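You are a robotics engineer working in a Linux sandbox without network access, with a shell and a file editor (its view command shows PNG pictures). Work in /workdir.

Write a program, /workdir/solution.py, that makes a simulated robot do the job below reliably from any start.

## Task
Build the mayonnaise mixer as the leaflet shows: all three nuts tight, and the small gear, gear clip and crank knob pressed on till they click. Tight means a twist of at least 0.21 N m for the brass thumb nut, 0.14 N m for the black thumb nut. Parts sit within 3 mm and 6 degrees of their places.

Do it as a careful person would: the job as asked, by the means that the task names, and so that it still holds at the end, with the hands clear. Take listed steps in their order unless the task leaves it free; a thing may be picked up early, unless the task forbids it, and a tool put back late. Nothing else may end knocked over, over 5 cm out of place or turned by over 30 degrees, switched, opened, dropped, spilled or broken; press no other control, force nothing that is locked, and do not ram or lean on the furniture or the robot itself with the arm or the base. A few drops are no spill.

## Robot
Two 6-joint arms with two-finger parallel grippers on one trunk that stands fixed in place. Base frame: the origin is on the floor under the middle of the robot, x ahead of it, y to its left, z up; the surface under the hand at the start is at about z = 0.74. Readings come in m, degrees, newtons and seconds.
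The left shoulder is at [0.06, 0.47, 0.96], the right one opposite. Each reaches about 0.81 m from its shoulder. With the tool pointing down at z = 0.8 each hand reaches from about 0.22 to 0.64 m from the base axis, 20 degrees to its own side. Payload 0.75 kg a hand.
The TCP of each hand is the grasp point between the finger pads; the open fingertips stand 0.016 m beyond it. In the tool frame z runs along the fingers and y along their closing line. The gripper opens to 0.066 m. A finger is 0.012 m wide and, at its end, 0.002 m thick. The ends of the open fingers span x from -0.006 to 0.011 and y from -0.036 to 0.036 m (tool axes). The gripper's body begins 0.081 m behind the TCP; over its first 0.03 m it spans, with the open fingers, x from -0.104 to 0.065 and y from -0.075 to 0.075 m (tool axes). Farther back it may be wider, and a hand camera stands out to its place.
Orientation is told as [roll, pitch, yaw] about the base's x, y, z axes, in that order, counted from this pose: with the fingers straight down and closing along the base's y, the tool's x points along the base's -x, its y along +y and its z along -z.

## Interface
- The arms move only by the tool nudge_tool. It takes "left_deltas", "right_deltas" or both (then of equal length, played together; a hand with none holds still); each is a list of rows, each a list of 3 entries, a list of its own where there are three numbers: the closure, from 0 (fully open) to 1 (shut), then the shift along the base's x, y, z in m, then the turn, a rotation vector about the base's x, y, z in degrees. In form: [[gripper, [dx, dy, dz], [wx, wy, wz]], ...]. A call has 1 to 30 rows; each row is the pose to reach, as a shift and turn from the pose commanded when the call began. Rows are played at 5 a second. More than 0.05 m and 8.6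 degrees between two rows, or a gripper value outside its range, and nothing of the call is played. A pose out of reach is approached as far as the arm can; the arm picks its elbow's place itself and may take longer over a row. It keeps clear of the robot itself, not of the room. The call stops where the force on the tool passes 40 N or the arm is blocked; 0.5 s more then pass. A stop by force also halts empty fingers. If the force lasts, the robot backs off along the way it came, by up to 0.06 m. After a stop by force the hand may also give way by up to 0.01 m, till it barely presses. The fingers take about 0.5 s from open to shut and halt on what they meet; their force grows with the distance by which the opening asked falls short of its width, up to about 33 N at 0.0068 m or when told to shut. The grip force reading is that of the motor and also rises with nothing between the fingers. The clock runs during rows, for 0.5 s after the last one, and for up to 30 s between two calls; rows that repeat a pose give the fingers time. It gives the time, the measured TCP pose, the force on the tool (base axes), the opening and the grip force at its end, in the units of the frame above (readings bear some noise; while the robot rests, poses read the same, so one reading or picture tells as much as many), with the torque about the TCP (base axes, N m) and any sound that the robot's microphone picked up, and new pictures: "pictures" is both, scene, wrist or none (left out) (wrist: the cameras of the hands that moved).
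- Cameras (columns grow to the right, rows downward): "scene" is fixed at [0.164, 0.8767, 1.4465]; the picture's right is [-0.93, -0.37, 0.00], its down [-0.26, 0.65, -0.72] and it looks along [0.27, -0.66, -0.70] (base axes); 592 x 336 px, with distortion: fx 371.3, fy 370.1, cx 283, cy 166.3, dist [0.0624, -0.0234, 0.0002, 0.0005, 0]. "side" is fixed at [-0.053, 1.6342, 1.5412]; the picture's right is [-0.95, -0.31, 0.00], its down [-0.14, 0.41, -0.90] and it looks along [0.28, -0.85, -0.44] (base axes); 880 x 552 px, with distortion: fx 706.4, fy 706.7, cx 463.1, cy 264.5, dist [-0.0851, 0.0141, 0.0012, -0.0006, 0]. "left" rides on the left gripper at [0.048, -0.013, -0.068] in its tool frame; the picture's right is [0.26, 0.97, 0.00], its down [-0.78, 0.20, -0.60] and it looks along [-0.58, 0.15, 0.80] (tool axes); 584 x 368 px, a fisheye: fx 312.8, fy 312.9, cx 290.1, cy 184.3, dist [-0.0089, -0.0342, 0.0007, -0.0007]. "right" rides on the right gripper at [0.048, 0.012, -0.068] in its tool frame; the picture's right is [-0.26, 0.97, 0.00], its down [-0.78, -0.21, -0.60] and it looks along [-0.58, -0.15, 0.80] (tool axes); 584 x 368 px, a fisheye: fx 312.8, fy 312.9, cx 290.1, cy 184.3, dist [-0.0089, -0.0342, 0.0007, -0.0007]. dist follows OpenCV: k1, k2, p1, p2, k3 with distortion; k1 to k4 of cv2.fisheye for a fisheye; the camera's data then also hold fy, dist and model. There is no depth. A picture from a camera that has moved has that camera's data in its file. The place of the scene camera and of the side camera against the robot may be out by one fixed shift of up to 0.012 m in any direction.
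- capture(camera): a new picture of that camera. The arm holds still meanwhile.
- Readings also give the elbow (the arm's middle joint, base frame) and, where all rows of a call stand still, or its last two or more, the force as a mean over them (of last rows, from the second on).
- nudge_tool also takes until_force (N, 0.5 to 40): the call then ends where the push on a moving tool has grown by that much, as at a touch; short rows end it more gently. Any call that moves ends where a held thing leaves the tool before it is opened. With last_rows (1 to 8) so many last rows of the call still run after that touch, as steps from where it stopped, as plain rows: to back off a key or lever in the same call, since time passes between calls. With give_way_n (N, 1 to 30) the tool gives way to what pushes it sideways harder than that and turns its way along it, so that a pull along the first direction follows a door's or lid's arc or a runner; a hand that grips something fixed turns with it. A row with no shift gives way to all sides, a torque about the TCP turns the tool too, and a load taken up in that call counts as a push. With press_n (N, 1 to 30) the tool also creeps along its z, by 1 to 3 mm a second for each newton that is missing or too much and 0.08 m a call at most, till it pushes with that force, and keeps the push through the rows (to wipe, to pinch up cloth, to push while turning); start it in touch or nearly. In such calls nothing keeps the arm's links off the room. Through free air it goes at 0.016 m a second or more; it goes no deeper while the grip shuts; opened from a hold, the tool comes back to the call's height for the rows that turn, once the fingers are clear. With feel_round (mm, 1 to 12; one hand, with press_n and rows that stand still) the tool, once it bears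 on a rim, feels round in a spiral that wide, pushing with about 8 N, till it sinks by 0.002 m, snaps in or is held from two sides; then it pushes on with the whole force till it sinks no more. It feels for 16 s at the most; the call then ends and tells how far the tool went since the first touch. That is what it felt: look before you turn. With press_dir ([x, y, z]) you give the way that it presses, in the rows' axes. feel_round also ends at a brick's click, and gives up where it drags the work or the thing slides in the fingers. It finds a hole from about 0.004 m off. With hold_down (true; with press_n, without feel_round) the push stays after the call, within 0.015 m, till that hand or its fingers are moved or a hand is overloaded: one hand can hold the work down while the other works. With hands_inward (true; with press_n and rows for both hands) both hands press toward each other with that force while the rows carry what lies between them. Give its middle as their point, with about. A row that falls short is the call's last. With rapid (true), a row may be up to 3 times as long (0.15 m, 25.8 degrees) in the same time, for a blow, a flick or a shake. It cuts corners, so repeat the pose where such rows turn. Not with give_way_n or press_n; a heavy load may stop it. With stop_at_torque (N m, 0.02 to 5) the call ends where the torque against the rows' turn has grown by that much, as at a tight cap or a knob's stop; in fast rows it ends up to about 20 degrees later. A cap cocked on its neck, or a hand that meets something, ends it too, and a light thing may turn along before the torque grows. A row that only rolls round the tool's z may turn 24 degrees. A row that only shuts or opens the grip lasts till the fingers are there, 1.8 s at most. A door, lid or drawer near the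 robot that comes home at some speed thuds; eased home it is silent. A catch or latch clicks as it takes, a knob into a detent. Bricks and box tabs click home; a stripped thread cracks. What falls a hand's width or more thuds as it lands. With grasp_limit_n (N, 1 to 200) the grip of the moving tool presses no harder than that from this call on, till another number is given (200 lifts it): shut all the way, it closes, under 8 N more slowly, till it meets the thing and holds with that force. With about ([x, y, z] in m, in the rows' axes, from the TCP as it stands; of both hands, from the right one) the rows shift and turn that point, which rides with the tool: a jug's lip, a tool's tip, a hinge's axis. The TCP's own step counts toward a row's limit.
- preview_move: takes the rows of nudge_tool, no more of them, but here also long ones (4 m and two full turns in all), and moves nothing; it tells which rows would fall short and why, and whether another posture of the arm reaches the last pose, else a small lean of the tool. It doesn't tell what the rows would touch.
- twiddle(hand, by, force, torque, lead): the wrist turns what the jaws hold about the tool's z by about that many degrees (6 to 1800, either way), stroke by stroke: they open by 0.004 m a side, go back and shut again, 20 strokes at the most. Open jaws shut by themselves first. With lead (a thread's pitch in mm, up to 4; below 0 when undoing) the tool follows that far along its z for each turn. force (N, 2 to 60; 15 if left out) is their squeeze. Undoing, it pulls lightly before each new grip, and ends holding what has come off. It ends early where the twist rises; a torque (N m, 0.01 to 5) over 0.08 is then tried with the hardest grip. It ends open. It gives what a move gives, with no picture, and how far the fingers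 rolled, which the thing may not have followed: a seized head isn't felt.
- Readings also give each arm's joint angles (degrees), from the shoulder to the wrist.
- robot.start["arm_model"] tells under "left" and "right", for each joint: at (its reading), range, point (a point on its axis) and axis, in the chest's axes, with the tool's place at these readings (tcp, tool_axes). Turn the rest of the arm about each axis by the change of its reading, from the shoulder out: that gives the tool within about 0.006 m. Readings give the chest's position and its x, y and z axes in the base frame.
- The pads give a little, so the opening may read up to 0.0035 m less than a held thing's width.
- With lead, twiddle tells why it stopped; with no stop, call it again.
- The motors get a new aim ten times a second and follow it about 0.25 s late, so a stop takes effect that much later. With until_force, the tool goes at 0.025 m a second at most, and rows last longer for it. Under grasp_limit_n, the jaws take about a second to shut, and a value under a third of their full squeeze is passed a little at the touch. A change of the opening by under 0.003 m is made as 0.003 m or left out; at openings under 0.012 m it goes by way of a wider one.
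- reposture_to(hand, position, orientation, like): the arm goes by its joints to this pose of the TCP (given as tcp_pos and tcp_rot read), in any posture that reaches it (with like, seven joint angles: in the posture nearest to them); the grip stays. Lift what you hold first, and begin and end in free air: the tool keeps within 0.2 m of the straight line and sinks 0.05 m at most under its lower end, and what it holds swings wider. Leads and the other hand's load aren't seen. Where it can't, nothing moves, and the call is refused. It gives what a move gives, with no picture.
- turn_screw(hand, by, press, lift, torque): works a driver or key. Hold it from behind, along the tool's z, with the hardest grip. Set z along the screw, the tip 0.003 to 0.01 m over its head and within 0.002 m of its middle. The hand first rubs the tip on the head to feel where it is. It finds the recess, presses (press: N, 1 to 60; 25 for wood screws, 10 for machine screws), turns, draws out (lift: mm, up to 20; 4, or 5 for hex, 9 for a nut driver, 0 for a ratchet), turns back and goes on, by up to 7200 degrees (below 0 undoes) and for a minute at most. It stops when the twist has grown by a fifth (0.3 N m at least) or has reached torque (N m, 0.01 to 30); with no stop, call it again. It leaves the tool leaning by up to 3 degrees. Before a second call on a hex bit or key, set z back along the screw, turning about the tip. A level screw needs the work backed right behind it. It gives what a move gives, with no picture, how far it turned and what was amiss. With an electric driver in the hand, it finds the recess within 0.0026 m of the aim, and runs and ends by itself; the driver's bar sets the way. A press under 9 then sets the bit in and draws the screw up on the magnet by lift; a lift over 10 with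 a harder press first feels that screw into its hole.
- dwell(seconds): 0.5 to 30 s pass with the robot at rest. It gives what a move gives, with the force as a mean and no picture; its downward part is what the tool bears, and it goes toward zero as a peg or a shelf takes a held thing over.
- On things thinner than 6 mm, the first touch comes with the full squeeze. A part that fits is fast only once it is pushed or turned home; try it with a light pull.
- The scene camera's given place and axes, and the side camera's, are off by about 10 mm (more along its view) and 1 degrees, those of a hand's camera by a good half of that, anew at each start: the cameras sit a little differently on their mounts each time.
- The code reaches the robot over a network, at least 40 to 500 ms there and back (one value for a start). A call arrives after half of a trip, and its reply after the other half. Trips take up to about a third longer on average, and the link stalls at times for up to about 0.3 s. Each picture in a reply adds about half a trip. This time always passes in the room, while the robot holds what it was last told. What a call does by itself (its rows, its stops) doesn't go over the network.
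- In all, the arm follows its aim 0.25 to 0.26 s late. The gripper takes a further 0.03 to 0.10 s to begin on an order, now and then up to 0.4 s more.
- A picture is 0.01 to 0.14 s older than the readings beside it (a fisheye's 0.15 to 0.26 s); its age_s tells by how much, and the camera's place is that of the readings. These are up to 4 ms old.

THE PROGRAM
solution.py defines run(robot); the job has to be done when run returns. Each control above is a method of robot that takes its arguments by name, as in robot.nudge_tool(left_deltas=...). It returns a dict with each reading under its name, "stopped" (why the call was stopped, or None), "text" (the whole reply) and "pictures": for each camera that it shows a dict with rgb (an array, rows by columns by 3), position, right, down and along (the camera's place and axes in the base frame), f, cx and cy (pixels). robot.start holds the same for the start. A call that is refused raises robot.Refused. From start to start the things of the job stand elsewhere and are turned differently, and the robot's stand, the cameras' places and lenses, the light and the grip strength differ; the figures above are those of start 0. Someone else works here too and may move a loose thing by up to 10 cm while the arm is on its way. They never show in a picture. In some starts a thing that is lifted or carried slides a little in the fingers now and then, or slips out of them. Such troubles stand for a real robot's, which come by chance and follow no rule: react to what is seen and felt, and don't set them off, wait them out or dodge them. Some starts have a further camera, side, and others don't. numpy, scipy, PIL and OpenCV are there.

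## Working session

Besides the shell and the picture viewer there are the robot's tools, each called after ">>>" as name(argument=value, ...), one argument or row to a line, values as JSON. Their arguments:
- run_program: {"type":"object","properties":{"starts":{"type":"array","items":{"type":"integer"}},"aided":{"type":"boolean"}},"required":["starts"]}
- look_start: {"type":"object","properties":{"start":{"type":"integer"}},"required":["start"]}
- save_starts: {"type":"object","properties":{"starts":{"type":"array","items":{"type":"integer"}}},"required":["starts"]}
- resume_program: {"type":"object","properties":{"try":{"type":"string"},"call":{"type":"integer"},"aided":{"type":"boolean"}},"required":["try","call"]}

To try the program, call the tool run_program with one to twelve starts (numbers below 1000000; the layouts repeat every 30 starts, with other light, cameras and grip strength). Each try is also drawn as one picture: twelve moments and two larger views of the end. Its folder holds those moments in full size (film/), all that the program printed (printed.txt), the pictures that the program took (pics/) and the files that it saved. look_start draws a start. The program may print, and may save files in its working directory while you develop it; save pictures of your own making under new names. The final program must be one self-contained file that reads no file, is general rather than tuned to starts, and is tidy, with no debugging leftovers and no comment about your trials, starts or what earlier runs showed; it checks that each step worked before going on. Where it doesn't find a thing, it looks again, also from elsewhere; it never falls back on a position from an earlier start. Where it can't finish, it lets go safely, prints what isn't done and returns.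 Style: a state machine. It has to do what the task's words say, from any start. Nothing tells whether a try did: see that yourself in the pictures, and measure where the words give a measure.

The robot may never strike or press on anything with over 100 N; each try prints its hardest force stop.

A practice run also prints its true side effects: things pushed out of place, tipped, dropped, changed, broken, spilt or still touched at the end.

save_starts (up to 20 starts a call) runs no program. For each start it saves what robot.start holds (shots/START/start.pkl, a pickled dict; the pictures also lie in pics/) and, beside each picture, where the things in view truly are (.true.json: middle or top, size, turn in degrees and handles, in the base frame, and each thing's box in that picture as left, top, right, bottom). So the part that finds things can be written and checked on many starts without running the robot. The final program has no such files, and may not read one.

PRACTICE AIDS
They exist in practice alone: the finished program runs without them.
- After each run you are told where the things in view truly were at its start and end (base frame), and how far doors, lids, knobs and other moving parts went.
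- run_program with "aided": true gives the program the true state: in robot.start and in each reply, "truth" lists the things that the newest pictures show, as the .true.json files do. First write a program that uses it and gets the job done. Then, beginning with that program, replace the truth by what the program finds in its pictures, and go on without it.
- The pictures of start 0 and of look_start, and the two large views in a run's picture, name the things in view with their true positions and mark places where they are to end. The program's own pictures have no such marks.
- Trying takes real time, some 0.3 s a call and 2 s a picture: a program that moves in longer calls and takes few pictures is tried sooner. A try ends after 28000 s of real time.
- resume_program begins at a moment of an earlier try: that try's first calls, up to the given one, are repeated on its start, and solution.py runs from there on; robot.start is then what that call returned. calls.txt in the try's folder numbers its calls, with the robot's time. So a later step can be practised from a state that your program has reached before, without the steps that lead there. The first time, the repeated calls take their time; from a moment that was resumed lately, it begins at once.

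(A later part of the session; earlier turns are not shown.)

```bash
cd /workdir && cat src/30_shapes.py src/35_parts.py
```

```text
# ----------------------------------------------------------------------------
# The shapes of the gripper, the mixer's base and what stands round it.
# ----------------------------------------------------------------------------
FINGERTIP, FULL_OPENING = 16.0, 66.0
POSTS = ((-15, 85), (-15, -85), (93.8, 0))
TABLE_TOP, BLOCK_TOP, BASE_TOP, POST_TOP, DECK_TOP, STUD_TOP = -12.0, 12.0, 18.0, 108.0, 118.0, 129.1


def finger_shape(opening):
    """Both fingers in the tool frame, as they look."""
    s = Shape()
    for side in (1, -1):
        def at(x, y, z):
            return np.array([x, side * (y + opening / 2), z])
        near, far, near_out, far_out = at(8.9, -0.2, 14.4), at(-1, -0.2, 14.4), at(8.9, 1.4, 14.4), at(-1, 1.4, 14.4)
        knee, knee_out, back = at(16.4, 3.9, -24), at(16.4, 18.9, -24), at(-20.3, 5.1, -40)
        s.line(near, far, weight=2).line(near_out, knee_out).line(far, back).line(near, knee, weight=0.5)
        s.hull([near, far, near_out, far_out, knee, knee_out, back, at(-31, 8, -70), at(-31, 32, -70),
                at(19, 8, -70), at(19, 32, -70)])
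        s.hull([at(x, y, z) for x, z in ((16, -24), (23, -31), (26.5, -40), (25, -52), (10, -60), (5, -30))
                for y in (4.5, 25)])
    return s


def gripper_points(opening):
    """Points on the outside of the gripper in the tool frame, each with the room that it needs round it."""
    points = []
    for z in (16, 12, 7, 1, -7, -15, -24, -33, -43, -55, -68):
        x0, x1, y0, y1, room = (np.interp(-z, (-16, 0, 24, 40, 70), ends) for ends in (
            (-6, -7, -15, -21, -31), (9, 12, 16.5, 26.5, 26.5), (0, 0, 4, 5, 8), (2, 8, 19, 27, 40), (0, 0, 1, 2, 4)))
        points += [(x, side * (y + opening / 2), z, room) for x in (x0, (x0 + x1) / 2, x1) for y in (y0, y1) for side in (1, -1)]
    for x0, x1, y, front, back in ((-28, 28, 75, -83, -112), (-104, -42, 24, -83, -130), (34, 64, 33, -62, -98)):
        for z, spacing, room in ((front, 14, 9), (back, 26, 8)):
            points += zip(*grid(*(np.linspace(a, b, 1 + round((b - a) / spacing)) for a, b in ((x0, x1), (-y, y))), [z], [room]))
    points += zip(*grid((-35, 35), (-35, 35), (-145, -180, -215), [8]))
    return np.array(points)


def base_shape():
    s = Shape(4.0).outline([(-74, -104.2), (114.2, -104.2), (114.2, 104.2), (-74, 104.2)], 16.6)
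    s.box(-74, 114.2, -104.2, 104.2, 0, 16.6).tube(60.3, 16, 22.5, bore=56.9)
    s.spacing = 2.5
    s.circle(56.9, 22.5, weight=0.5).circle(60.3, 22.5, weight=0.5).circle(56.9, 17, weight=0.5).circle(60.3, 17, weight=0.5)
    s.spacing = 1.5
    for at in POSTS:
        s.rod(8.7, BASE_TOP, POST_TOP, at, weight=0.5).circle(8.7, POST_TOP, at)
    for at in POSTS[:2]:
        s.rod(3.75, POST_TOP, STUD_TOP - 1, at).circle(3.05, STUD_TOP, at, weight=0.5)
    return s


def tray_shape():
    s = Shape(8.0).box(-169.3, 129.3, -399.3, 399.3, TABLE_TOP, -0.7)
    for z in (-0.7, TABLE_TOP):
        s.outline([(-169.3, -399.3), (129.3, -399.3), (129.3, 399.3), (-169.3, 399.3)], z)
    return s


def stand_shapes():
    """The holders on the tray."""
    stands = [(x, y, r, h) for x, r, h in ((-54.7, 10.8, 11.7), (-121.7, 8.1, 23.7)) for y in (275, 340)]
    stands += [(-79.8, 180, 9.9, 21.7), (-125, 65, 3.9, 15)]
    blocks = ((-40, 18, -200, -190), (-40, 18, -310, -300), (99, 109, -275, -225))
    return [Shape().tube(r, 0, h, (x, y)) for x, y, r, h in stands] + [Shape().box(*sides, 0, BLOCK_TOP) for sides in blocks]


def upright(*shapes):
    """The shapes as (shape, pose) pairs."""
    return [(shape, np.eye(4)) for shape in shapes]


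BASE, TRAY, STANDS = base_shape(), tray_shape(), stand_shapes()
FIXTURE = tray_shape().add(BASE)
SURFACES = Shape().box(-900, 600, -1200, 1200, -200, TABLE_TOP), Shape().box(-170, 130, -400, 400, -200, 0)
ROBOT_PLATE = Shape().box(-300, 172, -610, 610, 600, 845)    # in the robot's frame
# The room that the hands keep out of till they have seen what is in it.
ROOM_FOR_PARTS = Shape().box(-230, 200, -700, 750, 0, 110)
ROOM_FOR_LEAFLET = Shape().hull([(x, y, z) for x, z in ((190, -12), (270, 270), (400, 270), (400, -12)) for y in (-330, 330)])


# ----------------------------------------------------------------------------
# The parts: how they look, where the fingers may take them, and where they go.
# ----------------------------------------------------------------------------
@dataclass
class Grip:
    pose: np.ndarray    # of the tool, in the part's frame
    touch: np.ndarray    # the point between the pads, in the part's frame
    lean: float
    width: float
    opening: float
    cost: float


def grips(touch, width, ways=(0,), most_lean=60, cost=0.0, depths=(10, 6, 3), slacks=(14, 7), floor=-99.0):
    """The ways to take a part at one spot: closing across each of these ways, leaning, more or less deep, but
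    with no corner of the fingertips under the floor."""
    found = []
    for lean in (lean for a in (0, 10, *range(20, 149, 8)) if a <= most_lean for lean in {a, -a}):
        sin, cos = abs(np.sin(np.radians(lean))), max(np.cos(np.radians(lean)), 0.01)
        deepest = (touch[2] - floor - 7.5 * sin) / cos
        for depth in sorted({min(depth, deepest) for depth in depths if deepest > 1}):
            found += [Grip(pose(touch) @ spin(2, way) @ spin(1, 180 + lean) @ shift(x=-1.5, z=depth - FINGERTIP), np.array(touch, float),
                           lean, width, min(width + slack, FULL_OPENING), cost + (lean / 55) ** 2 + 3 / (depth + 1) + 4 / slack)
                      for way in ways for slack in slacks]
    return found


class Part:
    """A kind of part. Its frame has z along its axis, from its lower end. Its tint is the logarithm of red and of
    blue over green, and its period is the turn that leaves it the same. It is looked for at its tilts, after a fall
    at its tumbles too, and it may be put down at its rests."""

    def __init__(self, name, shape, grips, tint=None, period=0.0, tilts=(0,), tumbles=(), rests=(0,)):
        self.name, self.shape, self.grips, self.tint, self.period = name, shape, grips, tint, period
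        self.tilts, self.tumbles, self.rests = tilts, tumbles, rests
        low, high = shape.skin.min(0), shape.skin.max(0)
        self.size = norm(high - low)
        points = np.column_stack(grid(*np.linspace(low, high, 24).T))
        core = points[shape.distance(points, opaque=True) < -1.2]
        self.middle, self.core = core.mean(0), core[::1 + len(core) // 150]
        self.spins = spin(2, np.arange(0, 360, period or 15))


def base():
    by_post = [grip for at in POSTS[:2] for z in (40, 60, 80)
               for grip in grips((*at, z), 17.4, range(0, 360, 20), 92, z / 30, (9,), (20,)) if abs(grip.lean) > 40]
    return Part('base', BASE, by_post, period=360)


def jar():
    s = Shape(3).circle(55.2, 74.5).circle(51.2, 74.5).circle(51.2, 3.2).circle(55.2, 0, weight=0.5).line((0, 0, 0), (0, 0, 74), 55.2)
    s.tube(55.2, 0, 75, bore=51.2, opaque=False).tube(55.2, 0, 3.2, opaque=False)
    s.spacing = 1
    s.rod(9.05, 3.2, 25.3).circle(9.05, 25.3).circle(6.1, 25.3).circle(9.05, 3.2, weight=0.5)
    return Part('jar', s, grips((53.2, 0, 62), 4, (90, 270), 52, depths=(12,), slacks=(20,)))


def beater():
    s = Shape(1).rod(3.75, 76.9, 109.5).circle(2.75, 111).rod(3.75, 0, 57.6, weight=0.4).tube(2.75, 109, 111)
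    s.rod(6.8, 57.6, 76.9).circle(6.8, 76.9).circle(6.8, 57.6, weight=0.5).tube(33.5, 5, 49, opaque=False)
    s.spacing = 2.5
    for T in spin(2, np.arange(6) * 60):
        for a, b in (((6, 0, 59.9), (33.2, 0, 49.7)), ((35.2, 0, 44.7), (35.2, 0, 8.4)), ((32.2, 0, 5.4), (22, 0, 5.4))):
            s.line(*apply(T, [a, b]), 0.9, weight=0.5)
    return Part('beater', s, grips((0, 0, 70), 13.6, (0, 15, 30, 45), 92, depths=(7,), slacks=(16,)), period=60, tumbles=(9, 90, 102, 114))


def collar():
    s = Shape(2.5).circle(58.2, 13.4).circle(44.1, 13.4).circle(58.2, 6.9).circle(44.1, 0, weight=0.6).circle(49, 0, weight=0.5)
    s.tube(58.2, 6.9, 13.4, bore=44.1).tube(49, 0, 8, bore=44.1)
    return Part('collar', s, grips((51.1, 0, 10), 14.1, (90, 270), 52, depths=(8, 4)), (0.48, -0.53), tilts=(0, 11))


def deck():
    corners = [(-45.1, -100.2), (12.1, -100.2), (12.1, -22.1), (114.2, -22.1), (114.2, 22.1), (12.1, 22.1), (12.1, 100.2), (-45.1, 100.2)]
    s = Shape(2.5).outline(corners, 9.8).outline(corners, 0, weight=0.4).box(-45.1, 12.1, -100.2, 100.2, 0, 9.8).box(7, 114.2, -22.1, 22.1, 0, 9.8)
    s.spacing = 1.2
    for side in (1, -1):
        s.circle(8, 9.8, (-15, side * 85)).circle(15, 9.8, (-28, side * 24)).circle(8.65, 9.8, (-28, side * 24))
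    s.circle(8, 9.8)
    for x, top in ((33.1, 28), (93.8, 42)):
        s.rod(3.85, 9.8, top - 1, (x, 0)).circle(3.15, top, (x, 0), weight=0.5)
    across_bar = [grip for y in (38, -38) for grip in grips((-16.5, y, 5), 57.2, (90, 270), 52, 0.5, (9,), (14,))]
    return Part('deck', s, grips((26, 0, 5), 44.2, (0, 180), 52, depths=(9,)) + across_bar, (0.04, -0.11), period=360)


def nut(name, r, tint, tilts):
    s = Shape(1).circle(r, 15).circle(r, 5.5).rod(r, 5.5, 15).circle(4.35, 15, weight=3)
    s.rod(8.5, 0, 5.5, weight=0.5).circle(8.5, 0, weight=0.5).circle(4.35, 0, weight=1.5)
    return Part(name, s, grips((0, 0, 10.5), 2 * r, most_lean=140, depths=(7, 3.5), floor=2), tint,
                tilts=tilts, tumbles=(23, 40, 90, 180), rests=(0, 90))


def small_gear():
    s = Shape(1).teeth(10, 9.6, 15, 10, 2.2, 0.6).rod(8.4, 10, 20.2).circle(8.4, 20.2)
    by_hub = grips((0, 0, 17.5), 16.8, (0, 18), 44, depths=(6,), slacks=(16, 8), floor=11.3)
    by_teeth = grips((0, 0, 7.5), 28.8, (0,), 36, 0.5, depths=(6,), floor=1.3)
    from_aside = [grip for grip in grips((0, 0, 5), 28.8, most_lean=148, cost=3.0, depths=(7,)) if abs(grip.lean) > 40]
    return Part('small gear', s, by_hub + by_teeth + from_aside, GREY, 36, (0, 20, 39), (90, 123, 180), (0, 90))


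def middle_gear():
    s = Shape(1.3).teeth(16, 17, 22.3, 9.7, 2.1, 0.56).circle(4.35, 9.7, weight=2)
    return Part('middle gear', s, grips((0, 0, 7.5), 44, (0, 11.25), depths=(6,), floor=1.3), (-0.45, 0.48), 22.5, (0, 10, 21, 33))


def clip():
    s = Shape(0.8).rod(8.5, 0, 11.8).circle(8.5, 0).circle(8.5, 11.8).circle(6.5, 13.9).tube(6.5, 11, 13.9).circle(4, 0, weight=0.5)
    return Part('clip', s, grips((0, 0, 8.5), 17, depths=(7,), floor=1.5) + grips((0, 0, 7), 17, most_lean=140, cost=1.0, depths=(5,)),
                GREY, tumbles=(90, 180), rests=(0, 90))


def large_gear():
    s = Shape(2).teeth(32, 37.5, 42.4, 10, 2.1, 0.6)
    s.spacing = 1
    s.rod(11.8, 10, 22).circle(11.8, 22).circle(11.8, 10, weight=0.5).circle(4.4, 22).add(PIN)
    return Part('large gear', s, grips((0, 0, 19), 23.6, range(0, 360, 15), depths=(7,), slacks=(12,), floor=11.3), (1.2, -0.13), 360, (0, 12))


def knob():
    s = Shape(1).rod(8.5, 0, 30).line((0, 0, 30), (0, 0, 36), 8.5, end_radius=11.5).rod(11.5, 36, 49.5).tube(8.5, 29, 37)
    s.circle(8.5, 0).circle(5.5, 0).circle(11.5, 36, weight=0.5).circle(9.8, 49.5, radius=1.7).tube(9.8, 49, 50).tube(9.8, 49, 51.2, opaque=False)
    return Part('knob', s, grips((0, 0, 42), 23, most_lean=140) + grips((0, 0, 21), 17, most_lean=132, cost=0.3, depths=(6, 3)),
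                (0.25, -0.39), tilts=(0, 85), tumbles=(70, 100, 180), rests=(0, 85))


def dripper(name, tint):
    s = Shape(1.3).rod(14.9, 11.1, 53.6).circle(14.9, 53.6).circle(11.5, 53.6).circle(14.9, 11.1).rod(4.9, 0, 11.1).circle(4.9, 0)
    return Part(name, s, grips((0, 0, 42), 29.8, most_lean=140, depths=(11, 7, 3.5)) + grips((0, 0, 26), 29.8, most_lean=124, cost=0.3, depths=(9,)),
                tint, tilts=(0, 90), tumbles=(70, 110, 180), rests=(0, 90))


def needle():
    s = Shape(1).rod(2.2, 1, 46.5, weight=0.35).rod(7.8, 46.5, 58.1).circle(7.8, 46.5).circle(7.8, 58.1, weight=0.7)
    s.circle(5.9, 60.1, weight=0.7).tube(5.9, 57, 60.1).circle(1.5, 0, weight=3).circle(2.2, 0.8, weight=3).tube(1.5, 0, 1)
    by_shaft = [grip for z in (15, 26, 37) for grip in grips((0, 0, z), 4.4, most_lean=140, cost=5.0, depths=(0.09 * z + 1,), slacks=(10,))]
    by_head = grips((0, 0, 53), 15.6, most_lean=140, depths=(6, 4, 2))
    for grip in by_head:
        grip.cost += 1.5 * (grip.lean < -55)    # the camera wouldn't see the tip
    return Part('needle', s, by_head + by_shaft, GREY, tilts=(0, 70, 83, 96, 109, 180), rests=(83, 120))


def leaflet():
    """The leaflet on its easel, with the lines that are printed on it."""
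    def at(y, up):
        return up * 0.5, y, up * 0.866
    s = Shape(5).hull([at(y, up) for y in (211, -211) for up in (0, 305)] + [(170, 211, 0), (170, -211, 0)])
    for y, low, high, weight in ((211, 3, 305, 0.5), (-211, 3, 305, 0.5), (120, 12, 276, 0.5), (39, 12, 276, 0.5), (-108, 17, 78, 4), (-177, 17, 78, 4)):
        s.line(at(y, low), at(y, high), weight=weight)
    for up, left, right, weight in ((3, 211, -211, 1), (100, 201, -201, 0.5), (17, -108, -177, 4), (78, -108, -177, 4)):
        s.line(at(left, up), at(right, up), weight=weight)
    board = Part('leaflet', s, [], period=360)
    board.middle, board.size = np.array(at(-142, 48)), 180
    return board


CRANK_PIN, GREY = (29.1, 0), (0.01, 0.0)
PIN = Shape(0.7).rod(3.95, 10, 21.3, CRANK_PIN).circle(3.95, 21.3, CRANK_PIN).circle(3.95, 10, CRANK_PIN).circle(2.9, 22.5, CRANK_PIN)
PARTS = {part.name: part for part in (
    base(), jar(), beater(), collar(), deck(), nut('brass nut', 14.7, (0.28, -1.08), (0, 23, 40, 57, 73, 90)),
    small_gear(), middle_gear(), clip(), large_gear(), nut('black nut', 13.3, GREY, (0,)), knob(),
    dripper('oil dripper', (0.25, -1.5)), dripper('lemon dripper', (-0.55, -0.91)), needle())}
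LEAFLET = leaflet()
```

```bash
cd /workdir && cat src/40_arm.py; cat dev/mc_test.py dev/plan_test.py
```

```text
# ----------------------------------------------------------------------------
# The arms: kinematics, their errors as the pictures show them, and moves that allow for the joints' friction.
# ----------------------------------------------------------------------------
SIDE = {'left': 1, 'right': -1}
UPPER_ARM, FOREARM, HAND, CRANK = np.hypot(300, 60), 300.0, 200.0, np.degrees(np.arctan2(60, 300))
FLANGE = spin(1, 90)
LOWEST, HIGHEST = np.array([-120, -80, 27, -165, 14, -170]), np.array([120, 66, 160, 165, 122, 170])
PLAY = np.array([0.29, 0.07, 0.18, 0.12, 0.13, 0.25])    # how far a joint trails its command,
DRAG = np.array([0, 0.08, 0.057, 0, 0, 0])    # and how much further for the weight that it bears
SAG = np.array([0, 0.145, 0.096, 0.3, 0.3, 0])
STIFFNESS = np.array([1.6, 5.3, 4.3, 1.5, 1.6, 0.54])    # N m for each degree


def joint_frames(q):
    """The frames after each of the six joints, and the tool's, from the shoulder."""
    frames = [spin(2, q[..., 0])]
    frames.append(frames[-1] @ spin(1, q[..., 1] + CRANK))
    frames.append(frames[-1] @ shift(z=UPPER_ARM) @ spin(1, q[..., 2] - CRANK - 90))
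    frames.append(frames[-1] @ shift(x=FOREARM) @ spin(0, q[..., 3]))
    frames.append(frames[-1] @ spin(1, q[..., 4]))
    frames.append(frames[-1] @ spin(0, q[..., 5]))
    return frames + [frames[-1] @ shift(x=HAND) @ FLANGE]


def joints_for(T):
    """The joint angles for tool poses told from the shoulder. Out of reach, the elbow comes out straight."""
    way = apply(T, -HAND * Z)
    far = np.clip(np.linalg.norm(way, axis=-1), 50, UPPER_ARM + FOREARM - 1e-6)
    bend = 180 - np.degrees(np.arccos((UPPER_ARM ** 2 + FOREARM ** 2 - far ** 2) / (2 * UPPER_ARM * FOREARM)))
    lift = np.degrees(np.arccos((UPPER_ARM ** 2 + far ** 2 - FOREARM ** 2) / (2 * UPPER_ARM * far)))
    arm = [heading(way), angle(way, Z) - lift - CRANK, bend + CRANK]
    M = inv(spin(2, arm[0]) @ spin(1, arm[1] + arm[2] - 90)) @ T @ inv(FLANGE)
    wrist = [np.arctan2(M[..., 1, 0], -M[..., 2, 0]), np.arccos(np.clip(M[..., 0, 0], -1, 1)), np.arctan2(M[..., 0, 1], M[..., 0, 2])]
    return np.stack(arm + [np.degrees(a) for a in wrist], -1)


def jacobian(q, point=(0, 0, 0)):
    """For a degree of each joint: the shift of a point that rides with the tool, and the turn."""
    frames = np.array(joint_frames(q))
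    axes = frames[np.arange(6), :3, (2, 1, 1, 0, 1, 0)]
    return np.column_stack([np.radians(np.cross(axes, apply(frames[6], point) - frames[:6, :3, 3])), axes]).T


def command_for(q, side):
    """The command that brings the joints to q from that side."""
    lever = jacobian(q, (0, 0, -160))[2]
    return q + SAG * lever + side * (PLAY + DRAG * np.abs(lever))


class Hand:
    def __init__(self, robot, name, origin):
        self.robot, self.name = robot, name
        self.shoulder = 1000 * (np.array(robot.start['chest position']) + robot.start['arm_model'][name]['point'][1])
        self.clicks = 0    # how many have been heard
        self.read(robot.start)
        self.told_mount = inv(pose(self.shoulder) @ joint_frames(self.reading)[-1]) @ View(robot.start['pictures'][name]).pose
        # The shoulder's place, the joints' offsets, and the shift and turn of the camera on its mount.
        self.expected = np.r_[self.shoulder - origin, np.zeros(12)]
        self.doubt = np.array([25, 25, 15, 2, 2, 2, 3, 3, 3, 5, 5, 5, 0.5, 0.5, 0.5])
        self.errors = self.expected.copy()
        self.sightings = []
        self.side = np.zeros(6)    # the way that each joint last went
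        self.lead = command_for(self.joints, self.side) - self.joints    # how far its command is ahead of it
        self.closure = 0.0
        self.load = None    # the shape in the fingers, and its pose in the tool frame
        self.cast = np.zeros(2)

    def read(self, reply):
        self.reply = reply
        axes = Rotation.from_euler('xyz', reply[self.name + '_tcp_rot'], degrees=True).as_matrix() @ np.diag([-1, 1, -1])
        T = pose(1000 * np.array(reply[self.name + '_tcp_pos']) - self.shoulder, axes)
        sign = -SIDE[self.name]
        q = np.delete(reply[self.name + '_joint angles'], 2) * (sign, 1, 1, sign, 1, sign)
        J = jacobian(q)
        self.reading = q + np.linalg.solve(J.T @ J + np.eye(6), J.T @ twist(T, joint_frames(q)[-1]))
        self.opening, self.squeeze = 1000 * reply[self.name + '_opening'], reply[self.name + '_grasp_force']
        self.clicks += any(word in str(reply.get('heard')) for word in ('snap', 'click'))

    @property
    def joints(self):
        return self.reading + self.errors[3:9]

    @property
    def mount(self):
        return pose(self.errors[9:12]) @ turn(self.errors[12:], self.told_mount[:3, 3]) @ self.told_mount

    @property
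    def tool(self):
        return self.tool_at(self.joints)

    def tool_at(self, q):
        return pose(self.errors[:3]) @ joint_frames(q)[-1]

    def joints_for(self, T):
        return joints_for(pose(-self.errors[:3]) @ T)

    def margin(self, q):
        """How many degrees the joints have to spare; below zero where the arm can't take that posture."""
        q = q - self.errors[3:9] * (1, 1, 0, 1, 1, 1)
        spare = np.minimum(q - LOWEST, HIGHEST - q)
        spare[..., 2] -= max(self.errors[5], 0)
        return spare.min(-1)

    def learn(self):
        """Finds the errors that best explain where the camera was seen to be."""
        trust = np.ones(len(self.sightings))
        for _ in range(4):
            normal = np.diag(self.doubt ** -2.0)
            pull = normal @ (self.expected - self.errors)
            for k, (reading, camera, spread) in enumerate(self.sightings):
                q, mount = reading + self.errors[3:9], self.mount
                tool = self.tool_at(q)
                J = np.column_stack([np.eye(6, 3), jacobian(q, mount[:3, 3]), np.kron(np.eye(2), tool[:3, :3])])
                miss, weight = twist(camera, tool @ mount), np.linalg.inv(spread)
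                normal += trust[k] * J.T @ weight @ J
                pull += trust[k] * J.T @ weight @ miss
                trust[k] = 1 / (1 + miss @ weight @ miss / 25) if _ else 1
            self.errors = self.errors + np.linalg.solve(normal, pull)

    def follow(self, path, rest=0, push=0.0, touching=False, **options):
        """Goes through the joint angles of the path, leading each joint by its play and by the push. In free air,
        where the arm comes to rest tells how far off its command is. Gives the last reply."""
        begin = here = self.joints
        side, aims = self.side, [here + self.lead]
        for q, extra in zip(path, np.broadcast_to(push, np.shape(path))):
            goes = np.abs(q - here) > 0.04
            here, side = np.where(goes, q, here), np.where(goes, np.sign(q - here), side)
            aims.append(command_for(here, side) + extra)
        poses = list(joint_frames(np.array(aims) - self.errors[3:9])[-1])
        rows = poses[:1]
        for A, B in zip(poses, poses[1:]):
            count = int(np.ceil(max(np.divide(gap(A, B), (49, 8.4))) / (3 if options.get('rapid') else 1) + 1e-9))
            rows += [blend(A, B, (k + 1) / count) for k in range(count)]
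        rows += rows[-1:] * rest
        while len(rows) > 1:
            last = len(rows) <= 31
            count = len(rows) - 1 if last else min(30, len(rows) - 5)
            self.nudge([twist(T, rows[0]) for T in rows[1:count + 1]], **{k: v for k, v in options.items() if last or k != 'pictures'})
            if self.reply['stopped'] or self.fell_short:
                self.forget_command()
                return self.reply
            rows = rows[count:]
        trust = 0.0 if touching else 0.6 if np.abs(here - begin).max() < 8 else 1.0
        self.side, self.lead = side, aims[-1] + trust * (command_for(self.joints, side) - aims[-1]) - self.joints
        return self.reply

    def forget_command(self):
        self.side = np.zeros(6)
        self.lead = command_for(self.joints, self.side) - self.joints

    def nudge(self, steps, **options):
        rows = [[self.closure, [float(a) / 1000 for a in step[:3]], [float(a) for a in step[3:]]] for step in steps]
        before = self.reading
        self.read(self.robot.nudge_tool(**{self.name + '_deltas': rows}, **options))
        self.lead = self.lead + before - self.reading
        return self.reply

    @property
    def fell_short(self):
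        return any('out of reach' in key for key in self.reply)

    def set_opening(self, width):
        self.closure = float(np.clip(1 - width / FULL_OPENING, 0, 1))

    def swing_through(self, corners, speed=1.0, **options):
        """Goes by the joints through these postures, starting and ending gently."""
        corners = np.array([self.joints, *corners])
        fine = np.concatenate([np.linspace(a, b, 12, endpoint=False) for a, b in zip(corners, corners[1:])] + [corners[-1:]])
        poses = self.tool_at(fine)
        steps = twist(poses[1:], poses[:-1])
        cost = np.maximum(np.linalg.norm(steps[:, :3], axis=1) / 38, np.linalg.norm(steps[:, 3:], axis=1) / 7.5) / speed
        done = np.r_[0, np.cumsum(cost + 1e-6)]
        pace = np.ones(int(np.ceil(done[-1] + 1.2)))
        pace[[0, -1]] = 0.4
        marks = np.cumsum(pace) / pace.sum() * done[-1]
        return self.follow(np.column_stack([np.interp(marks, done, joint) for joint in fine.T]), **options)

    def straight_to(self, T, step=12.0, **options):
        begin = self.tool
        count = int(np.ceil(max(np.divide(gap(begin, T), (step, 4))) + 1e-9))
        return self.follow(self.joints_for(np.array([blend(begin, T, (k + 1) / count) for k in range(count)])), **options)

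    def wrist_step(self, point, aside, roll=(0, 0, 0)):
        """The joints' steps that shift a point of the tool a little sideways, by the light wrist joints mostly."""
        weights = np.array([1, 1, 0.3, 0.4, 0.4, 1.5])
        J = weights[:, None] * jacobian(self.joints, point)
        goal = weights * np.concatenate([aside, np.broadcast_to(roll, np.shape(aside))], -1)
        return goal @ J @ np.linalg.inv(J.T @ J + np.diag([300, 3000, 600, 0.1, 0.1, 0.1]))

    def steer(self, T, point, step=3.0, **options):
        """Takes a point of the tool to where the pose T has it. The wrist makes up for a small miss sideways."""
        miss = twist(T @ pose(point), self.tool @ pose(point))
        if norm(miss[:2]) > 3.5 or norm(miss[3:]) > 2:
            return self.straight_to(T, step, **options)
        aside = self.wrist_step(point, miss[:3] * (1, 1, 0), miss[3:])
        fall = miss[2] - jacobian(self.joints, point)[2] @ aside
        shares = np.linspace(0, 1, 2 + int(abs(fall) / step))[1:]
        return self.follow(self.joints_for(shift(z=shares * fall * (abs(fall) > 0.7)) @ self.tool) + aside, **options)

    def settle(self, T, point, within=0.7, tries=3, height=1.8):
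        """Steers till the point is that near its place, sideways and in height."""
        for _ in range(tries):
            miss = apply(T, point) - apply(self.tool, point)
            if norm(miss[:2]) < within and abs(miss[2]) < height:
                break
            self.steer(shift(z=-miss[2] * (abs(miss[2]) < height)) @ T, point)

    def pushing(self, force, point):
        """How far the joints' commands have to lead for a point of the tool to push with that force."""
        return np.degrees(force @ jacobian(self.joints, point)[:3]) / 1000 / STIFFNESS

    def view(self):
        """The hand camera's picture where the hand is, with the camera's true pose."""
        if self.name not in self.reply.get('pictures', ()):
            self.reply = {**self.reply, 'pictures': self.robot.capture(camera=self.name)['pictures']}
        view = View(self.reply['pictures'][self.name])
        view.hand, view.pose, view.cast = self, self.tool @ self.mount, self.cast
        view.blockers = [(finger_shape(self.opening), inv(self.mount))]
        if self.load:
            view.blockers.append((self.load[0], inv(self.mount) @ self.load[1]))
        return view


"""mc_test.py N runs... : the planner with each part moved at random just before it is taken"""
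import io
_src=open('/workdir/dev/plan_test.py').read(); exec(_src[:_src.index("if __name__")])
rng=np.random.default_rng(int(sys.argv[2].split('start')[1]))
def clone(job):
    b=io.BytesIO(); _P(b).dump(job); b.seek(0); return _U(b).load()
def moved(sc,th):
    far0=min(norm(h.errors[:2]-th.middle[:2]) for h in sc.hands)
    for _ in range(200):
        step=rng.uniform(20,100)*spin(2,rng.uniform(0,360))[:3,0]
        tilt=angle(th.pose[:3,2],Z); tilt=min(th.part.rests,key=lambda t:abs(t-tilt)) if th.part.name!='needle' else 83
        if 'dripper' in th.part.name and rng.random()<0.7: tilt=90
        T=spin(2,heading(th.pose[:3,2] if tilt else th.pose[:3,0])+rng.uniform(-30,30))@spin(1,tilt)@pose(-th.part.middle); T=pose((th.middle+step)*(1,1,0))@T
        skin=apply(T,th.part.shape.skin); g=ground_at(skin)
        if np.ptp(g)>0 or np.abs(off_tray(skin)).min()<2: continue
        T=shift(z=g[0]-skin[:,2].min())@T; skin=apply(T,th.part.shape.skin); m=apply(T,th.part.middle)
        far=min(norm(h.errors[:2]-m[:2]) for h in sc.hands)
        if far>max(far0,620) or far<240 or skin[:,0].min()<-200: continue
        if distances(np.vstack([skin,apply(T,th.part.core)]),sc.hiders(th)+sc.clutter,10).min()<5: continue
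        if distances(np.vstack([apply(S,s.skin) for s,S in sc.hiders(th)]),[(th.part.shape,T)],10).min()<5: continue
        return T
for run in sys.argv[2:]:
    job=load(run); t0=time.time(); n=0
    for k in range(1,len(job.scene.things)):
        play(job,lambda j,name: j.step is j.scene.things[k] and name=='look_at_part' and j.thing is j.step)
        if job.scene.things[k].done or job.scene.things[k].part.name=='deck': continue
        for _ in range(int(sys.argv[1])):
            j=clone(job); th=j.scene.things[k]; T=moved(j.scene,th)
            if T is None: continue
            th.pose=T; n+=1
            s,_=play(j,lambda j,name: th.done)
            if 'FAIL' in s: print(' ',run[-2:],th.part.name,apply(T,th.part.middle).round(),round(angle(T[:3,2],Z)),round(heading(T[:3,2])),s,flush=True)
    print(run[-2:],n,f'{time.time()-t0:.0f}s',flush=True)
"""plan_test.py runs... : plans every step offline from runs/X/job.pkl (survey poses, set on the ground)"""
exec(open('/workdir/dev/lib.py').read())
VERBOSE=False
Scene.use=lambda s,h: setattr(s,'hand',h)
def grasp(hand,part,grip,T,*a): global GR; GR=f'{hand.name[0]}{grip.lean}'; return T
def drag(hand,point,step): return step
work_fingers=back_off=lambda *a,**k: None
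def load(run):
    job=restore(f'runs/{run}/job.pkl'); scene=job.scene; job.pulls=0; job.inspected=True
    for th in scene.things[1:]:
        th.stopovers=th.searches=th.doubts=0
        if th.pose is None: print('MISSING',th.part.name); th.pose=th.place; th.placed=th.done=True
        elif above_ground(th.part,th.pose,scene.shapes())<0: th.pose=shift(z=-above_ground(th.part,th.pose,scene.shapes()))@th.pose
    return job
def play(job,until=None):
    scene=job.scene; state=job.choose_part; s=''; worst=0
    for k in range(200):
        t1=time.time(); name=state.__name__; th=job.thing
        if name=='finish' or until and until(job,name): break
        try:
            if name=='look_at_part': state=job.plan_move
            elif name=='find_base':
                s+=f' PULL:{GR}{scene.slid[:2].astype(int)}'; scene.move_tray(pose(0.9*scene.slid)); scene.mixer_lost=False; state=job.choose_part
            elif name=='take_part':
                s+=f' {th.part.name.replace(" ","")[:6]}:{scene.hand.name[0]}{job.grip.lean}'+f'S{job.grip.touch[2]:.0f}'*(job.grip.width<3.5); th.pose=job.goal; state=job.choose_part
                if job.stopover: th.stopovers+=th is job.step; s+=f'>({angle(th.pose[:3,2],Z):.0f})'+'!'*(th is not job.step)
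                else:
                    th.placed=th.done=True; s+=f'@{heading(th.pose[:3,0]):.0f}'*(th.part.name=='large gear')
            else: state=state()
        except Trouble as e:
            s+=f' FAIL({e} {(th.missed_at[-1] if th.pose is None else th.middle).astype(int)})'; state=job.choose_part
            if th is job.step: th.pose=th.place; th.placed=th.done=True
        worst=max(worst,time.time()-t1)
    return s,worst
if __name__=='__main__':
  for run in sys.argv[1:]:
    t0=time.time(); s,worst=play(load(run))
    print(run[-2:],f'{time.time()-t0:.0f}s/{worst:.0f}s',s,flush=True)
```

```bash
cd /workdir && cat dev/m1.py dev/m5.py dev/sub.py && cat dev/lib.py | head -120 && cat dev/origin_test.py
```

```text
MOST_SETBACKS=6
_give_up=Assembly.give_up
def give_up(s):
    note('SKIPPED',s.step.part.name); _give_up(s); s.step.done=True; SKIPPED.append(s.step.part.name)
    if s.step.pose is None: s.step.pose=s.step.place
    return s.choose_part if LOG.t<3300 else s.finish
Assembly.give_up=give_up; SKIPPED=[]
def main(robot):
    job,state=begin(robot)
    for _ in range(5):
        try: job.run(state); break
        except Exception: note('CRASH',_tb.format_exc()); print(_tb.format_exc()[-300:]); state=job.give_up
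    left=[t.part.name for t in job.scene.things if not t.done]+SKIPPED
    print('Not done:',left) if left else print('built'); note('END',left)
_choose=Assembly.choose_part
def choose_part(s):
    return s.finish if s.scene.named('beater').done else _choose(s)
Assembly.choose_part=choose_part; Assembly.inspected=False; MOST_SETBACKS=8
def main(robot):
    job,state=begin(robot); job.step.fell=True
    job.run(state)
def sub(f,a,b,cnt=1):
    f='/workdir/src/'+[n for n in __import__('os').listdir('/workdir/src') if n.startswith(f)][0] if len(f)==2 else f
    s=open(f).read(); assert a in s,(f,a); open(f,'w').write(s.replace(a,b,cnt))
import glob,pickle,json,sys,os,time
for _f in sorted(glob.glob('/workdir/src/[0-9]*.py')): exec(compile(open(_f).read(),_f,'exec'),globals())
exec(open('/workdir/dev/harness.py').read())
def note(*a): print(*[round(float(x),2) if isinstance(x,(float,np.floating)) else x for x in a]) if VERBOSE else None
VERBOSE=True
sys.path.insert(0,'/workdir/dev')
from mont import mont
np.set_printoptions(precision=2,suppress=True,linewidth=170)
def loadlog(run): return pickle.load(open(f'/workdir/runs/{run}/log.pkl','rb'))
def getview(run,d):
    p=dict(d['lens']); fs=glob.glob(f"/workdir/runs/{run}/my/{d['n']:03d}_{d['cam']}.png"); p['rgb']=cv2.imread(fs[0])[:,:,::-1].copy()
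    v=View(p); v.pose=d['pose']; v.blockers=[(finger_shape(d['opening']),inv(d['mount']))]; v.d=d; v.cast=d.get('cast',v.cast); v.n=d['n']; v.run=run
    return v
def getviews(run,f=lambda d:True):
    ds={(d['n'],d['cam']):d for d in loadlog(run)['views']}
    return [getview(run,d) for d in ds.values() if f(d)]
def ortho(v,x0,x1,y0,y1,z,k=4,T=None):
    xs=np.arange(x1,x0,-1/k); ys=np.arange(y1,y0,-1/k)
    P=np.stack(np.broadcast_arrays(xs[:,None],ys[None,:],z),-1).astype(float)
    if T is not None: P=apply(T,P)
    uv=v.project(P).astype(np.float32)
    im=cv2.remap(np.ascontiguousarray(v.rgb[:,:,::-1]),uv[...,0],uv[...,1],cv2.INTER_CUBIC)
    st=20 if x1-x0>100 else 10
    for x in np.arange(np.ceil(x0/st)*st,x1,st):
        r=int((x1-x)*k); cv2.line(im,(0,r),(12,r),(0,255,255)); cv2.putText(im,f'{x:.0f}',(14,r+4),0,0.4,(0,255,255),1)
        for y in np.arange(np.ceil(y0/st)*st,y1,st): cv2.circle(im,(int((y1-y)*k),r),1,(255,0,255),-1)
    for y in np.arange(np.ceil(y0/st)*st,y1,st):
        c=int((y1-y)*k); cv2.line(im,(c,0),(c,12),(0,255,255)); cv2.putText(im,f'{y:.0f}',(c-12,24),0,0.4,(0,255,255),1)
    return im
def draw(v,items,k=3,crop=None,others=(),rot=False,gain=1,label=None):
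    im=cv2.resize(np.ascontiguousarray(v.rgb[:,:,::-1]),None,fx=k,fy=k,interpolation=cv2.INTER_CUBIC)
    if gain!=1: im=(255*(im/255.)**(1/gain)).astype(np.uint8)
    cols=[(255,0,255),(0,255,0),(0,255,255),(255,255,0),(0,0,255)]
    for j,(s,T) in enumerate(items):
        i,P,uv,n=seen_edges(v,s,T,others)
        for u in uv: cv2.circle(im,tuple(np.round(((u+.5)*k-.5)*16).astype(int)),int(0.8*16),cols[j%5],-1,cv2.LINE_AA,4)
    if crop is not None:
        (cx,cy),w,h=crop
        im=cv2.getRectSubPix(im,(int(w*k),int(h*k)),(float(int(cx*k)),float(int(cy*k))))
    im=im[::-1,::-1].copy() if rot else im
    if label is not None: cv2.putText(im,str(label),(3,14),0,0.45,(0,255,255),1)
    return im
def virtual(v,T,half,px=300,items=(),gain=1,label=None,up=None,ticks=False):
    """pinhole re-rendering aimed at T's origin with T's z up in the picture; half = half width in mm"""
    eye=v.pose[:3,3]; c=T[:3,3]; a=unit(c-eye); up=T[:3,2] if up is None else up
    r=unit(np.cross(a,up)); d=np.cross(a,r); g=(np.arange(px)+.5)/px*2*half-half
    P=c+g[None,:,None]*r+g[:,None,None]*d; uv=v.project(P).astype(np.float32)
    im=cv2.remap(np.ascontiguousarray(v.rgb[:,:,::-1]),uv[...,0],uv[...,1],cv2.INTER_CUBIC)
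    if gain!=1: im=(255*(im/255.)**(1/gain)).astype(np.uint8)
    def pix(W):
        W=W-eye; W=W*(norm(c-eye)/(W@a))[:,None]; return (np.column_stack([W@r,W@d])+half)/(2*half)*px-.5
    cols=[(255,0,255),(0,255,0),(0,255,255),(255,255,0),(0,0,255)]
    for j,(s,S) in enumerate(items):
        i,Q,_,n=seen_edges(v,s,S)
        for u in pix(apply(S,Q)): cv2.circle(im,tuple(np.round(u*16).astype(int)),int(0.7*16),cols[j%5],-1,cv2.LINE_AA,4)
    if ticks:
        zs=np.arange(-60,121,5.)
        for z,u in zip(zs,pix(c+zs[:,None]*up)):
            cv2.line(im,(0,int(u[1])),(10 if z%10==0 else 5,int(u[1])),(0,255,255))
            if z%10==0: cv2.putText(im,f'{z:.0f}',(12,int(u[1])+4),0,0.35,(0,255,255),1)
        for x,u in zip(zs,pix(c+zs[:,None]*r)): cv2.line(im,(int(u[0]),px),(int(u[0]),px-(16 if x==0 else 10 if x%10==0 else 5)),(0,255,255))
    if label is not None: cv2.putText(im,str(label),(40,14),0,0.45,(0,255,255),1)
    return im
def show(ims,cols=3,out='/workdir/v/a.png'): mont(ims,out,1,cols,0)
def bundle(obs,poses,doubt,make,par,sig,widths=(8,5,3,2,2,2),centres=None,verbose=True):
    """obs: (view,pose index,arg,others); make(par,arg)->Shape; sig: prior sd of the free parameters"""
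    free=list(sig); par=dict(par); p0=dict(par); poses=[T.copy() for T in poses]; centres=centres or [T.copy() for T in poses]
    nf=len(free); N=nf+6*len(poses); doubt=np.broadcast_to(np.array(doubt,float),(len(poses),6))
    for width in widths:
        rows=[]; cache={}
        for v,j,arg,oth in obs:
            key=repr(arg)
            if key not in cache:
                s=make(par,arg); alt=[]
                for k in free:
                    for e in (1e-3,-1e-3):
                        a=make({**par,k:par[k]+e},arg)
                        if len(a.edges)==len(s.edges): break
                    alt.append((a,e))
                cache[key]=(s,alt)
            s,alt=cache[key]; T=poses[j]
            i,P,uv,n=seen_edges(v,s,T,oth)
            if len(i)<8: rows.append(None); continue
            eye=apply(inv(T),v.pose[:3,3])
            J=[((v.project(apply(T,a.contour(eye)[i]))-uv)*n).sum(1)/e if not np.array_equal(a.edges,s.edges) else np.zeros(len(i)) for a,e in alt]
            J+=[((v.project(apply(nudged(T,st,np.zeros(3)),P))-uv)*n).sum(1)/.01 for st in .01*np.eye(6)]
            o,c=edges_across(v,uv,n,np.ceil(width+1))
            rows.append((np.r_[np.arange(nf),nf+6*j+np.arange(6)],np.array(J).T,o,c,s.edges[i,7]*min(1,300/len(i))))
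        pr=np.r_[[1/sig[k]**2 for k in free],(1/np.square(doubt+1e-3)).ravel()]
        so=np.r_[[par[k]-p0[k] for k in free],np.concatenate([np.r_[(inv(C)@T)[:3,3],turn_of(inv(C)@T)] for C,T in zip(centres,poses)])]
        x=np.zeros(N)
        for sg in np.geomspace(width/2,max(width/4.5,.45),5):
            H=np.diag(pr); b=-pr*(so+x)
            for r in rows:
                if r is None: continue
                ix,J,o,c,w=r; m=o-(J@x[ix])[:,None]; l=c*np.exp(-.5*(m/sg)**2); t=l.sum(1); tr=w/(t+.25)/sg**2
                H[np.ix_(ix,ix)]+=(J*(tr*t)[:,None]).T@J; b[ix]+=J.T@(tr*(l*m).sum(1))
            x+=np.linalg.solve(H,b)
        for a,k in enumerate(free): par[k]+=x[a]
        poses=[nudged(T,x[nf+6*j:nf+6*j+6],np.zeros(3)) for j,T in enumerate(poses)]
    sc=np.array([0 if r is None else ((np.minimum(1.6*r[3],1)*np.exp(-.5*((r[2]-(r[1]@x[r[0]])[:,None])/.8)**2)).max(1)@r[4]/r[4].sum()) for r in rows])
    sd=np.sqrt(np.diag(np.linalg.inv(H)))
    if verbose: print(' '.join(f'{k}={par[k]:.2f}({sd[a]:.2f})' for a,k in enumerate(free))); print('scores',np.percentile(sc,[0,10,50,90]))
    return par,poses,sc
def shot(s): return pickle.load(open(f'/workdir/shots/{s}/start.pkl','rb'))
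def shot_truth(s):
    return json.load(open(f'/workdir/shots/{s}/pics/000_scene.true.json'))['things']
def true_origin(s):
    for f in glob.glob(f'/workdir/shots/{s%30}/pics/*.true.json'):
        for t in json.load(open(f))['things']:
            if t['name']=='gear deck': return np.array([round((t['centre'][0]*1000-40-15)/50)*50+15,round((t['centre'][1]*1000+250+2)/50)*50-2,752.])
class FakeRobot:
    Refused=Exception
    def __init__(s,n): s.start=shot(n)
def plot(rows,names,scale,out='/workdir/v/a.png',W=1700,H=140):
    """rows: list of lists of series"""
    im=np.full((H*len(rows),W,3),255,np.uint8)
    for j,ser in enumerate(rows):
        y0=H//2+H*j; k=H/4/np.broadcast_to(scale,len(rows))[j]; cv2.line(im,(0,y0),(W,y0),(170,170,170)); cv2.putText(im,f'{names[j]} (grid {H/4/k:g})',(2,y0-H//2+14),0,.5,(0,0,0))
        for dd in(-1,1): cv2.line(im,(0,y0+H//4*dd),(W,y0+H//4*dd),(225,225,225))
exec(open('/workdir/dev/lib.py').read())
def start_pictures(folder):
    P={}
    for cam in ('scene','side','left','right'):
        f=f'{folder}/pics/000_{cam}'
        if os.path.exists(f+'.json'): P[cam]=dict(json.load(open(f+'.json')),rgb=cv2.imread(f+'.png')[:,:,::-1].copy())
    return P
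def all_starts():
    S={int(f.split('start')[1]):f for f in glob.glob('runs/0*_start*') if os.path.exists(f+'/pics/000_scene.json')}
    S.update({int(f.split('/')[1]):f for f in glob.glob('shots/*')})
    return {s:(shot(s)['pictures'] if f.startswith('shots') else start_pictures(f)) for s,f in sorted(S.items())}
if __name__=='__main__':
    class R: pass
    rows=[]
    for s,P in all_starts().items():
        O=true_origin(s); out=[]
        for cam in ('scene','side','left','right'):
            r=R(); r.start={'pictures':{cam:P[cam]} if cam in P else {}}
            try: out.append(norm((find_mixer(r)-O)[:2]))
            except Trouble: out.append(-1)
        rows.append([s]+out)
    rows=np.array(rows); print(len(rows),'no side',(rows[:,2]<0).sum()); print(rows[rows[:,1]>25].round().astype(int)); print(np.percentile(rows[:,1:],(10,50,90,97),axis=0))
```

```bash
cd /workdir && sed -n 1,200p dev/harness.py && cat dev/build.py
```

```text
# ---- DEV HARNESS ----
import pickle as _pk, time as _tm, traceback as _tb, sys as _sys, types as _ty, os as _os
class Logged:
    def __init__(s,robot,n=0):
        s._r=robot; s.start=robot.start; s.Refused=robot.Refused; s.n=n; s.calls=[]; s.views=[]; s.t=robot.start.get('t',0); s.truth={}; s.seen(robot.start)
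    def seen(s,rep):
        for name in {t['name'] for t in rep.get('truth',[])}: s.truth[name]=[t for t in rep['truth'] if t['name']==name]
    def __getattr__(s,name):
        def f(**kw):
            rep=getattr(s._r,name)(**kw); s.n+=1; s.t=rep.get('t',s.t); s.seen(rep)
            s.calls.append(dict(n=s.n,name=name,kw=kw,rep={k:v for k,v in rep.items() if k!='pictures'}))
            for c,p in rep.get('pictures',{}).items(): p['n']=s.n; p['cam']=c; _os.makedirs('my',exist_ok=True); cv2.imwrite(f'my/{s.n:03d}_{c}.png',p['rgb'][:,:,::-1],[cv2.IMWRITE_PNG_COMPRESSION,1])
            return rep
        return f
LOG=None; _logf=None
def note(*a):
    global _logf
    if _logf is None: _logf=open('log.txt','a')
    np.set_printoptions(precision=2,suppress=True,linewidth=200)
    print(f'[{LOG.n} {LOG.t:.0f}s cpu{_tm.process_time():.0f}]' if LOG else '',*[round(float(x),2) if isinstance(x,(float,np.floating)) else x for x in a],file=_logf,flush=True)
def brief(r): return {k:(v[:70] if isinstance(v,str) else v) for k,v in r.items() if k not in('text','truth','pictures','t') and v is not None and not k.startswith(('left_','right_','chest','stopped in')) and 'joints allow' not in k}
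_view0=Hand.view
def _view(self):
    v=_view0(self); picture=self.reply['pictures'][self.name]; v.n=picture.get('n')
    LOG.views.append(dict(n=v.n,cam=self.name,pose=v.pose,mount=self.mount,opening=self.opening,reading=self.reading,cast=self.cast,tag=getattr(LOG,'__dict__').get('tag'),load=self.load and ([n for n,p in PARTS.items() if p.shape is self.load[0]][0],self.load[1]),lens={k:x for k,x in picture.items() if k!='rgb'}))
    return v
Hand.view=_view
TRUE={'jar':'mixer jar','collar':'splash collar','deck':'gear deck','brass nut':'brass thumb nut','black nut':'black thumb nut','clip':'gear clip','knob':'crank knob','needle':'drip needle'}
def truth_of(job,thing,at=None):
    ts=LOG.truth.get(TRUE.get(thing.part.name,thing.part.name),[])
    if not ts: return ''
    O=np.mean([h.shoulder-h.errors[:3] for h in job.scene.hands],0); O=np.array([round((O[0]-15)/50)*50+15,round((O[1]+2)/50)*50-2,752.])
    at=thing.middle if at is None else at
    t=min(ts,key=lambda t:norm(np.array(t['centre'])*1000-O-at))
    return f"TRUE {(np.array(t['centre'])*1000-O).round().astype(int)} z {(np.array(t['foot_top_z'])*1000-752).round().astype(int)} tilt {t['tilt']}"
class _P(_pk.Pickler):
    def persistent_id(s,o):
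        if isinstance(o,Logged): return ('robot',)
        if isinstance(o,type) and globals().get(o.__name__) is o and o.__module__==Hand.__module__: return ('g',o.__name__)
        if 'Part' in globals() and isinstance(o,Part): return ('part',o.name)
        if isinstance(o,Shape):
            for n,p in PARTS.items():
                if p.shape is o: return ('shape',n)
            for n in ('BASE','ROOM_FOR_PARTS','ROOM_FOR_LEAFLET'):
                if o is globals()[n]: return ('g',n)
            if o is LEAFLET.shape: return ('leaflet',)
        if isinstance(o,dict) and 'pictures' in o: return ('reply',_pk.dumps({k:v for k,v in o.items() if k!='pictures'}))
        if isinstance(o,View): return ('none',)
class _U(_pk.Unpickler):
    def persistent_load(s,p):
        return LOG if p[0]=='robot' else LEAFLET.shape if p[0]=='leaflet' else globals()[p[1]] if p[0]=='g' else PARTS[p[1]] if p[0]=='part' else PARTS[p[1]].shape if p[0]=='shape' else _pk.loads(p[1]) if p[0]=='reply' else None
def checkpoint(state,label=''):
    _os.makedirs('ck',exist_ok=True); LOG.tag=(label,state[0].scene.things.index(state[0].step))
    with open(f'ck/{LOG.n}.pkl','wb') as f: _P(f).dump(state)
    if LOG.n-getattr(checkpoint,'n',0)>60: flush(); checkpoint.n=LOG.n
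def restore(path):
    with open(path,'rb') as f: return _U(f).load()
def flush():
    with open('log.pkl','wb') as f: _pk.dump(dict(calls=LOG.calls,views=LOG.views),f)
def begin(robot):
    if 'RESUME' in globals():
        job,state=restore(f'{RESUME[0]}/ck/{RESUME[1]}.pkl'); job.step.setbacks=min(job.step.setbacks,3)
        for a,b in zip(job.scene.things,kit()): a.seat,a.depth,a.joint,a.rise=b.seat,b.depth,b.joint,b.rise
        return job,getattr(job,'choose_part' if state=='finish' else state)
    job=Assembly(robot); return job,job.get_ready
def run(robot):
    global LOG,RESUME
    if 'RESUMES' in globals() and robot.start['t']>0:
        RESUME=min(RESUMES,key=lambda r:norm(np.subtract(r[2],list(robot.start['left_tcp_pos'])+list(robot.start['right_tcp_pos']))))
    LOG=Logged(robot,globals().get('RESUME',(0,0))[1])
    try: main(LOG)
    except Exception: note(_tb.format_exc()); print(_tb.format_exc()[-700:])
    flush()
def yaw_of(thing):
    return [t['yaw'] for t in LOG.truth.get(TRUE.get(thing.part.name,thing.part.name),[])]
"""python3 dev/build.py [main.py] [run call] : src + harness + main -> solution.py ; no args: final build"""
import sys,glob,re
src=''.join(open(f).read() for f in sorted(glob.glob('/workdir/src/[0-9]*.py')))
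if len(sys.argv)>1:
    src+=open('/workdir/dev/harness.py').read()
    if len(sys.argv)>2:
        import pickle
        class U(pickle.Unpickler): pass
        L=[]
        for run,n in zip(sys.argv[2::2],sys.argv[3::2]):
            c=[c for c in pickle.load(open(f'/workdir/runs/{run}/log.pkl','rb'))['calls'] if c['n']<=int(n) and 'left_tcp_pos' in c['rep']][-1]['rep']
            L.append((f'/workdir/runs/{run}',int(n),list(c['left_tcp_pos'])+list(c['right_tcp_pos'])))
        src+=f"RESUMES={L}\n"
    src+=open(sys.argv[1]).read()
else:
    out=[]; 
    for l in src.split('\n'):
        if re.match(r'\s*(note|checkpoint)\(',l): continue
        out.append(l)
    src='\n'.join(out).rstrip()+'\n'
src="import os as _o\nfor _k in ('OMP_NUM_THREADS','OPENBLAS_NUM_THREADS'): _o.environ[_k]='1'\n"*(len(sys.argv)>1)+src
compile(src,'solution.py','exec'); open('/workdir/solution.py','w').write(src); print(len(src.split('\n')),'lines')
```

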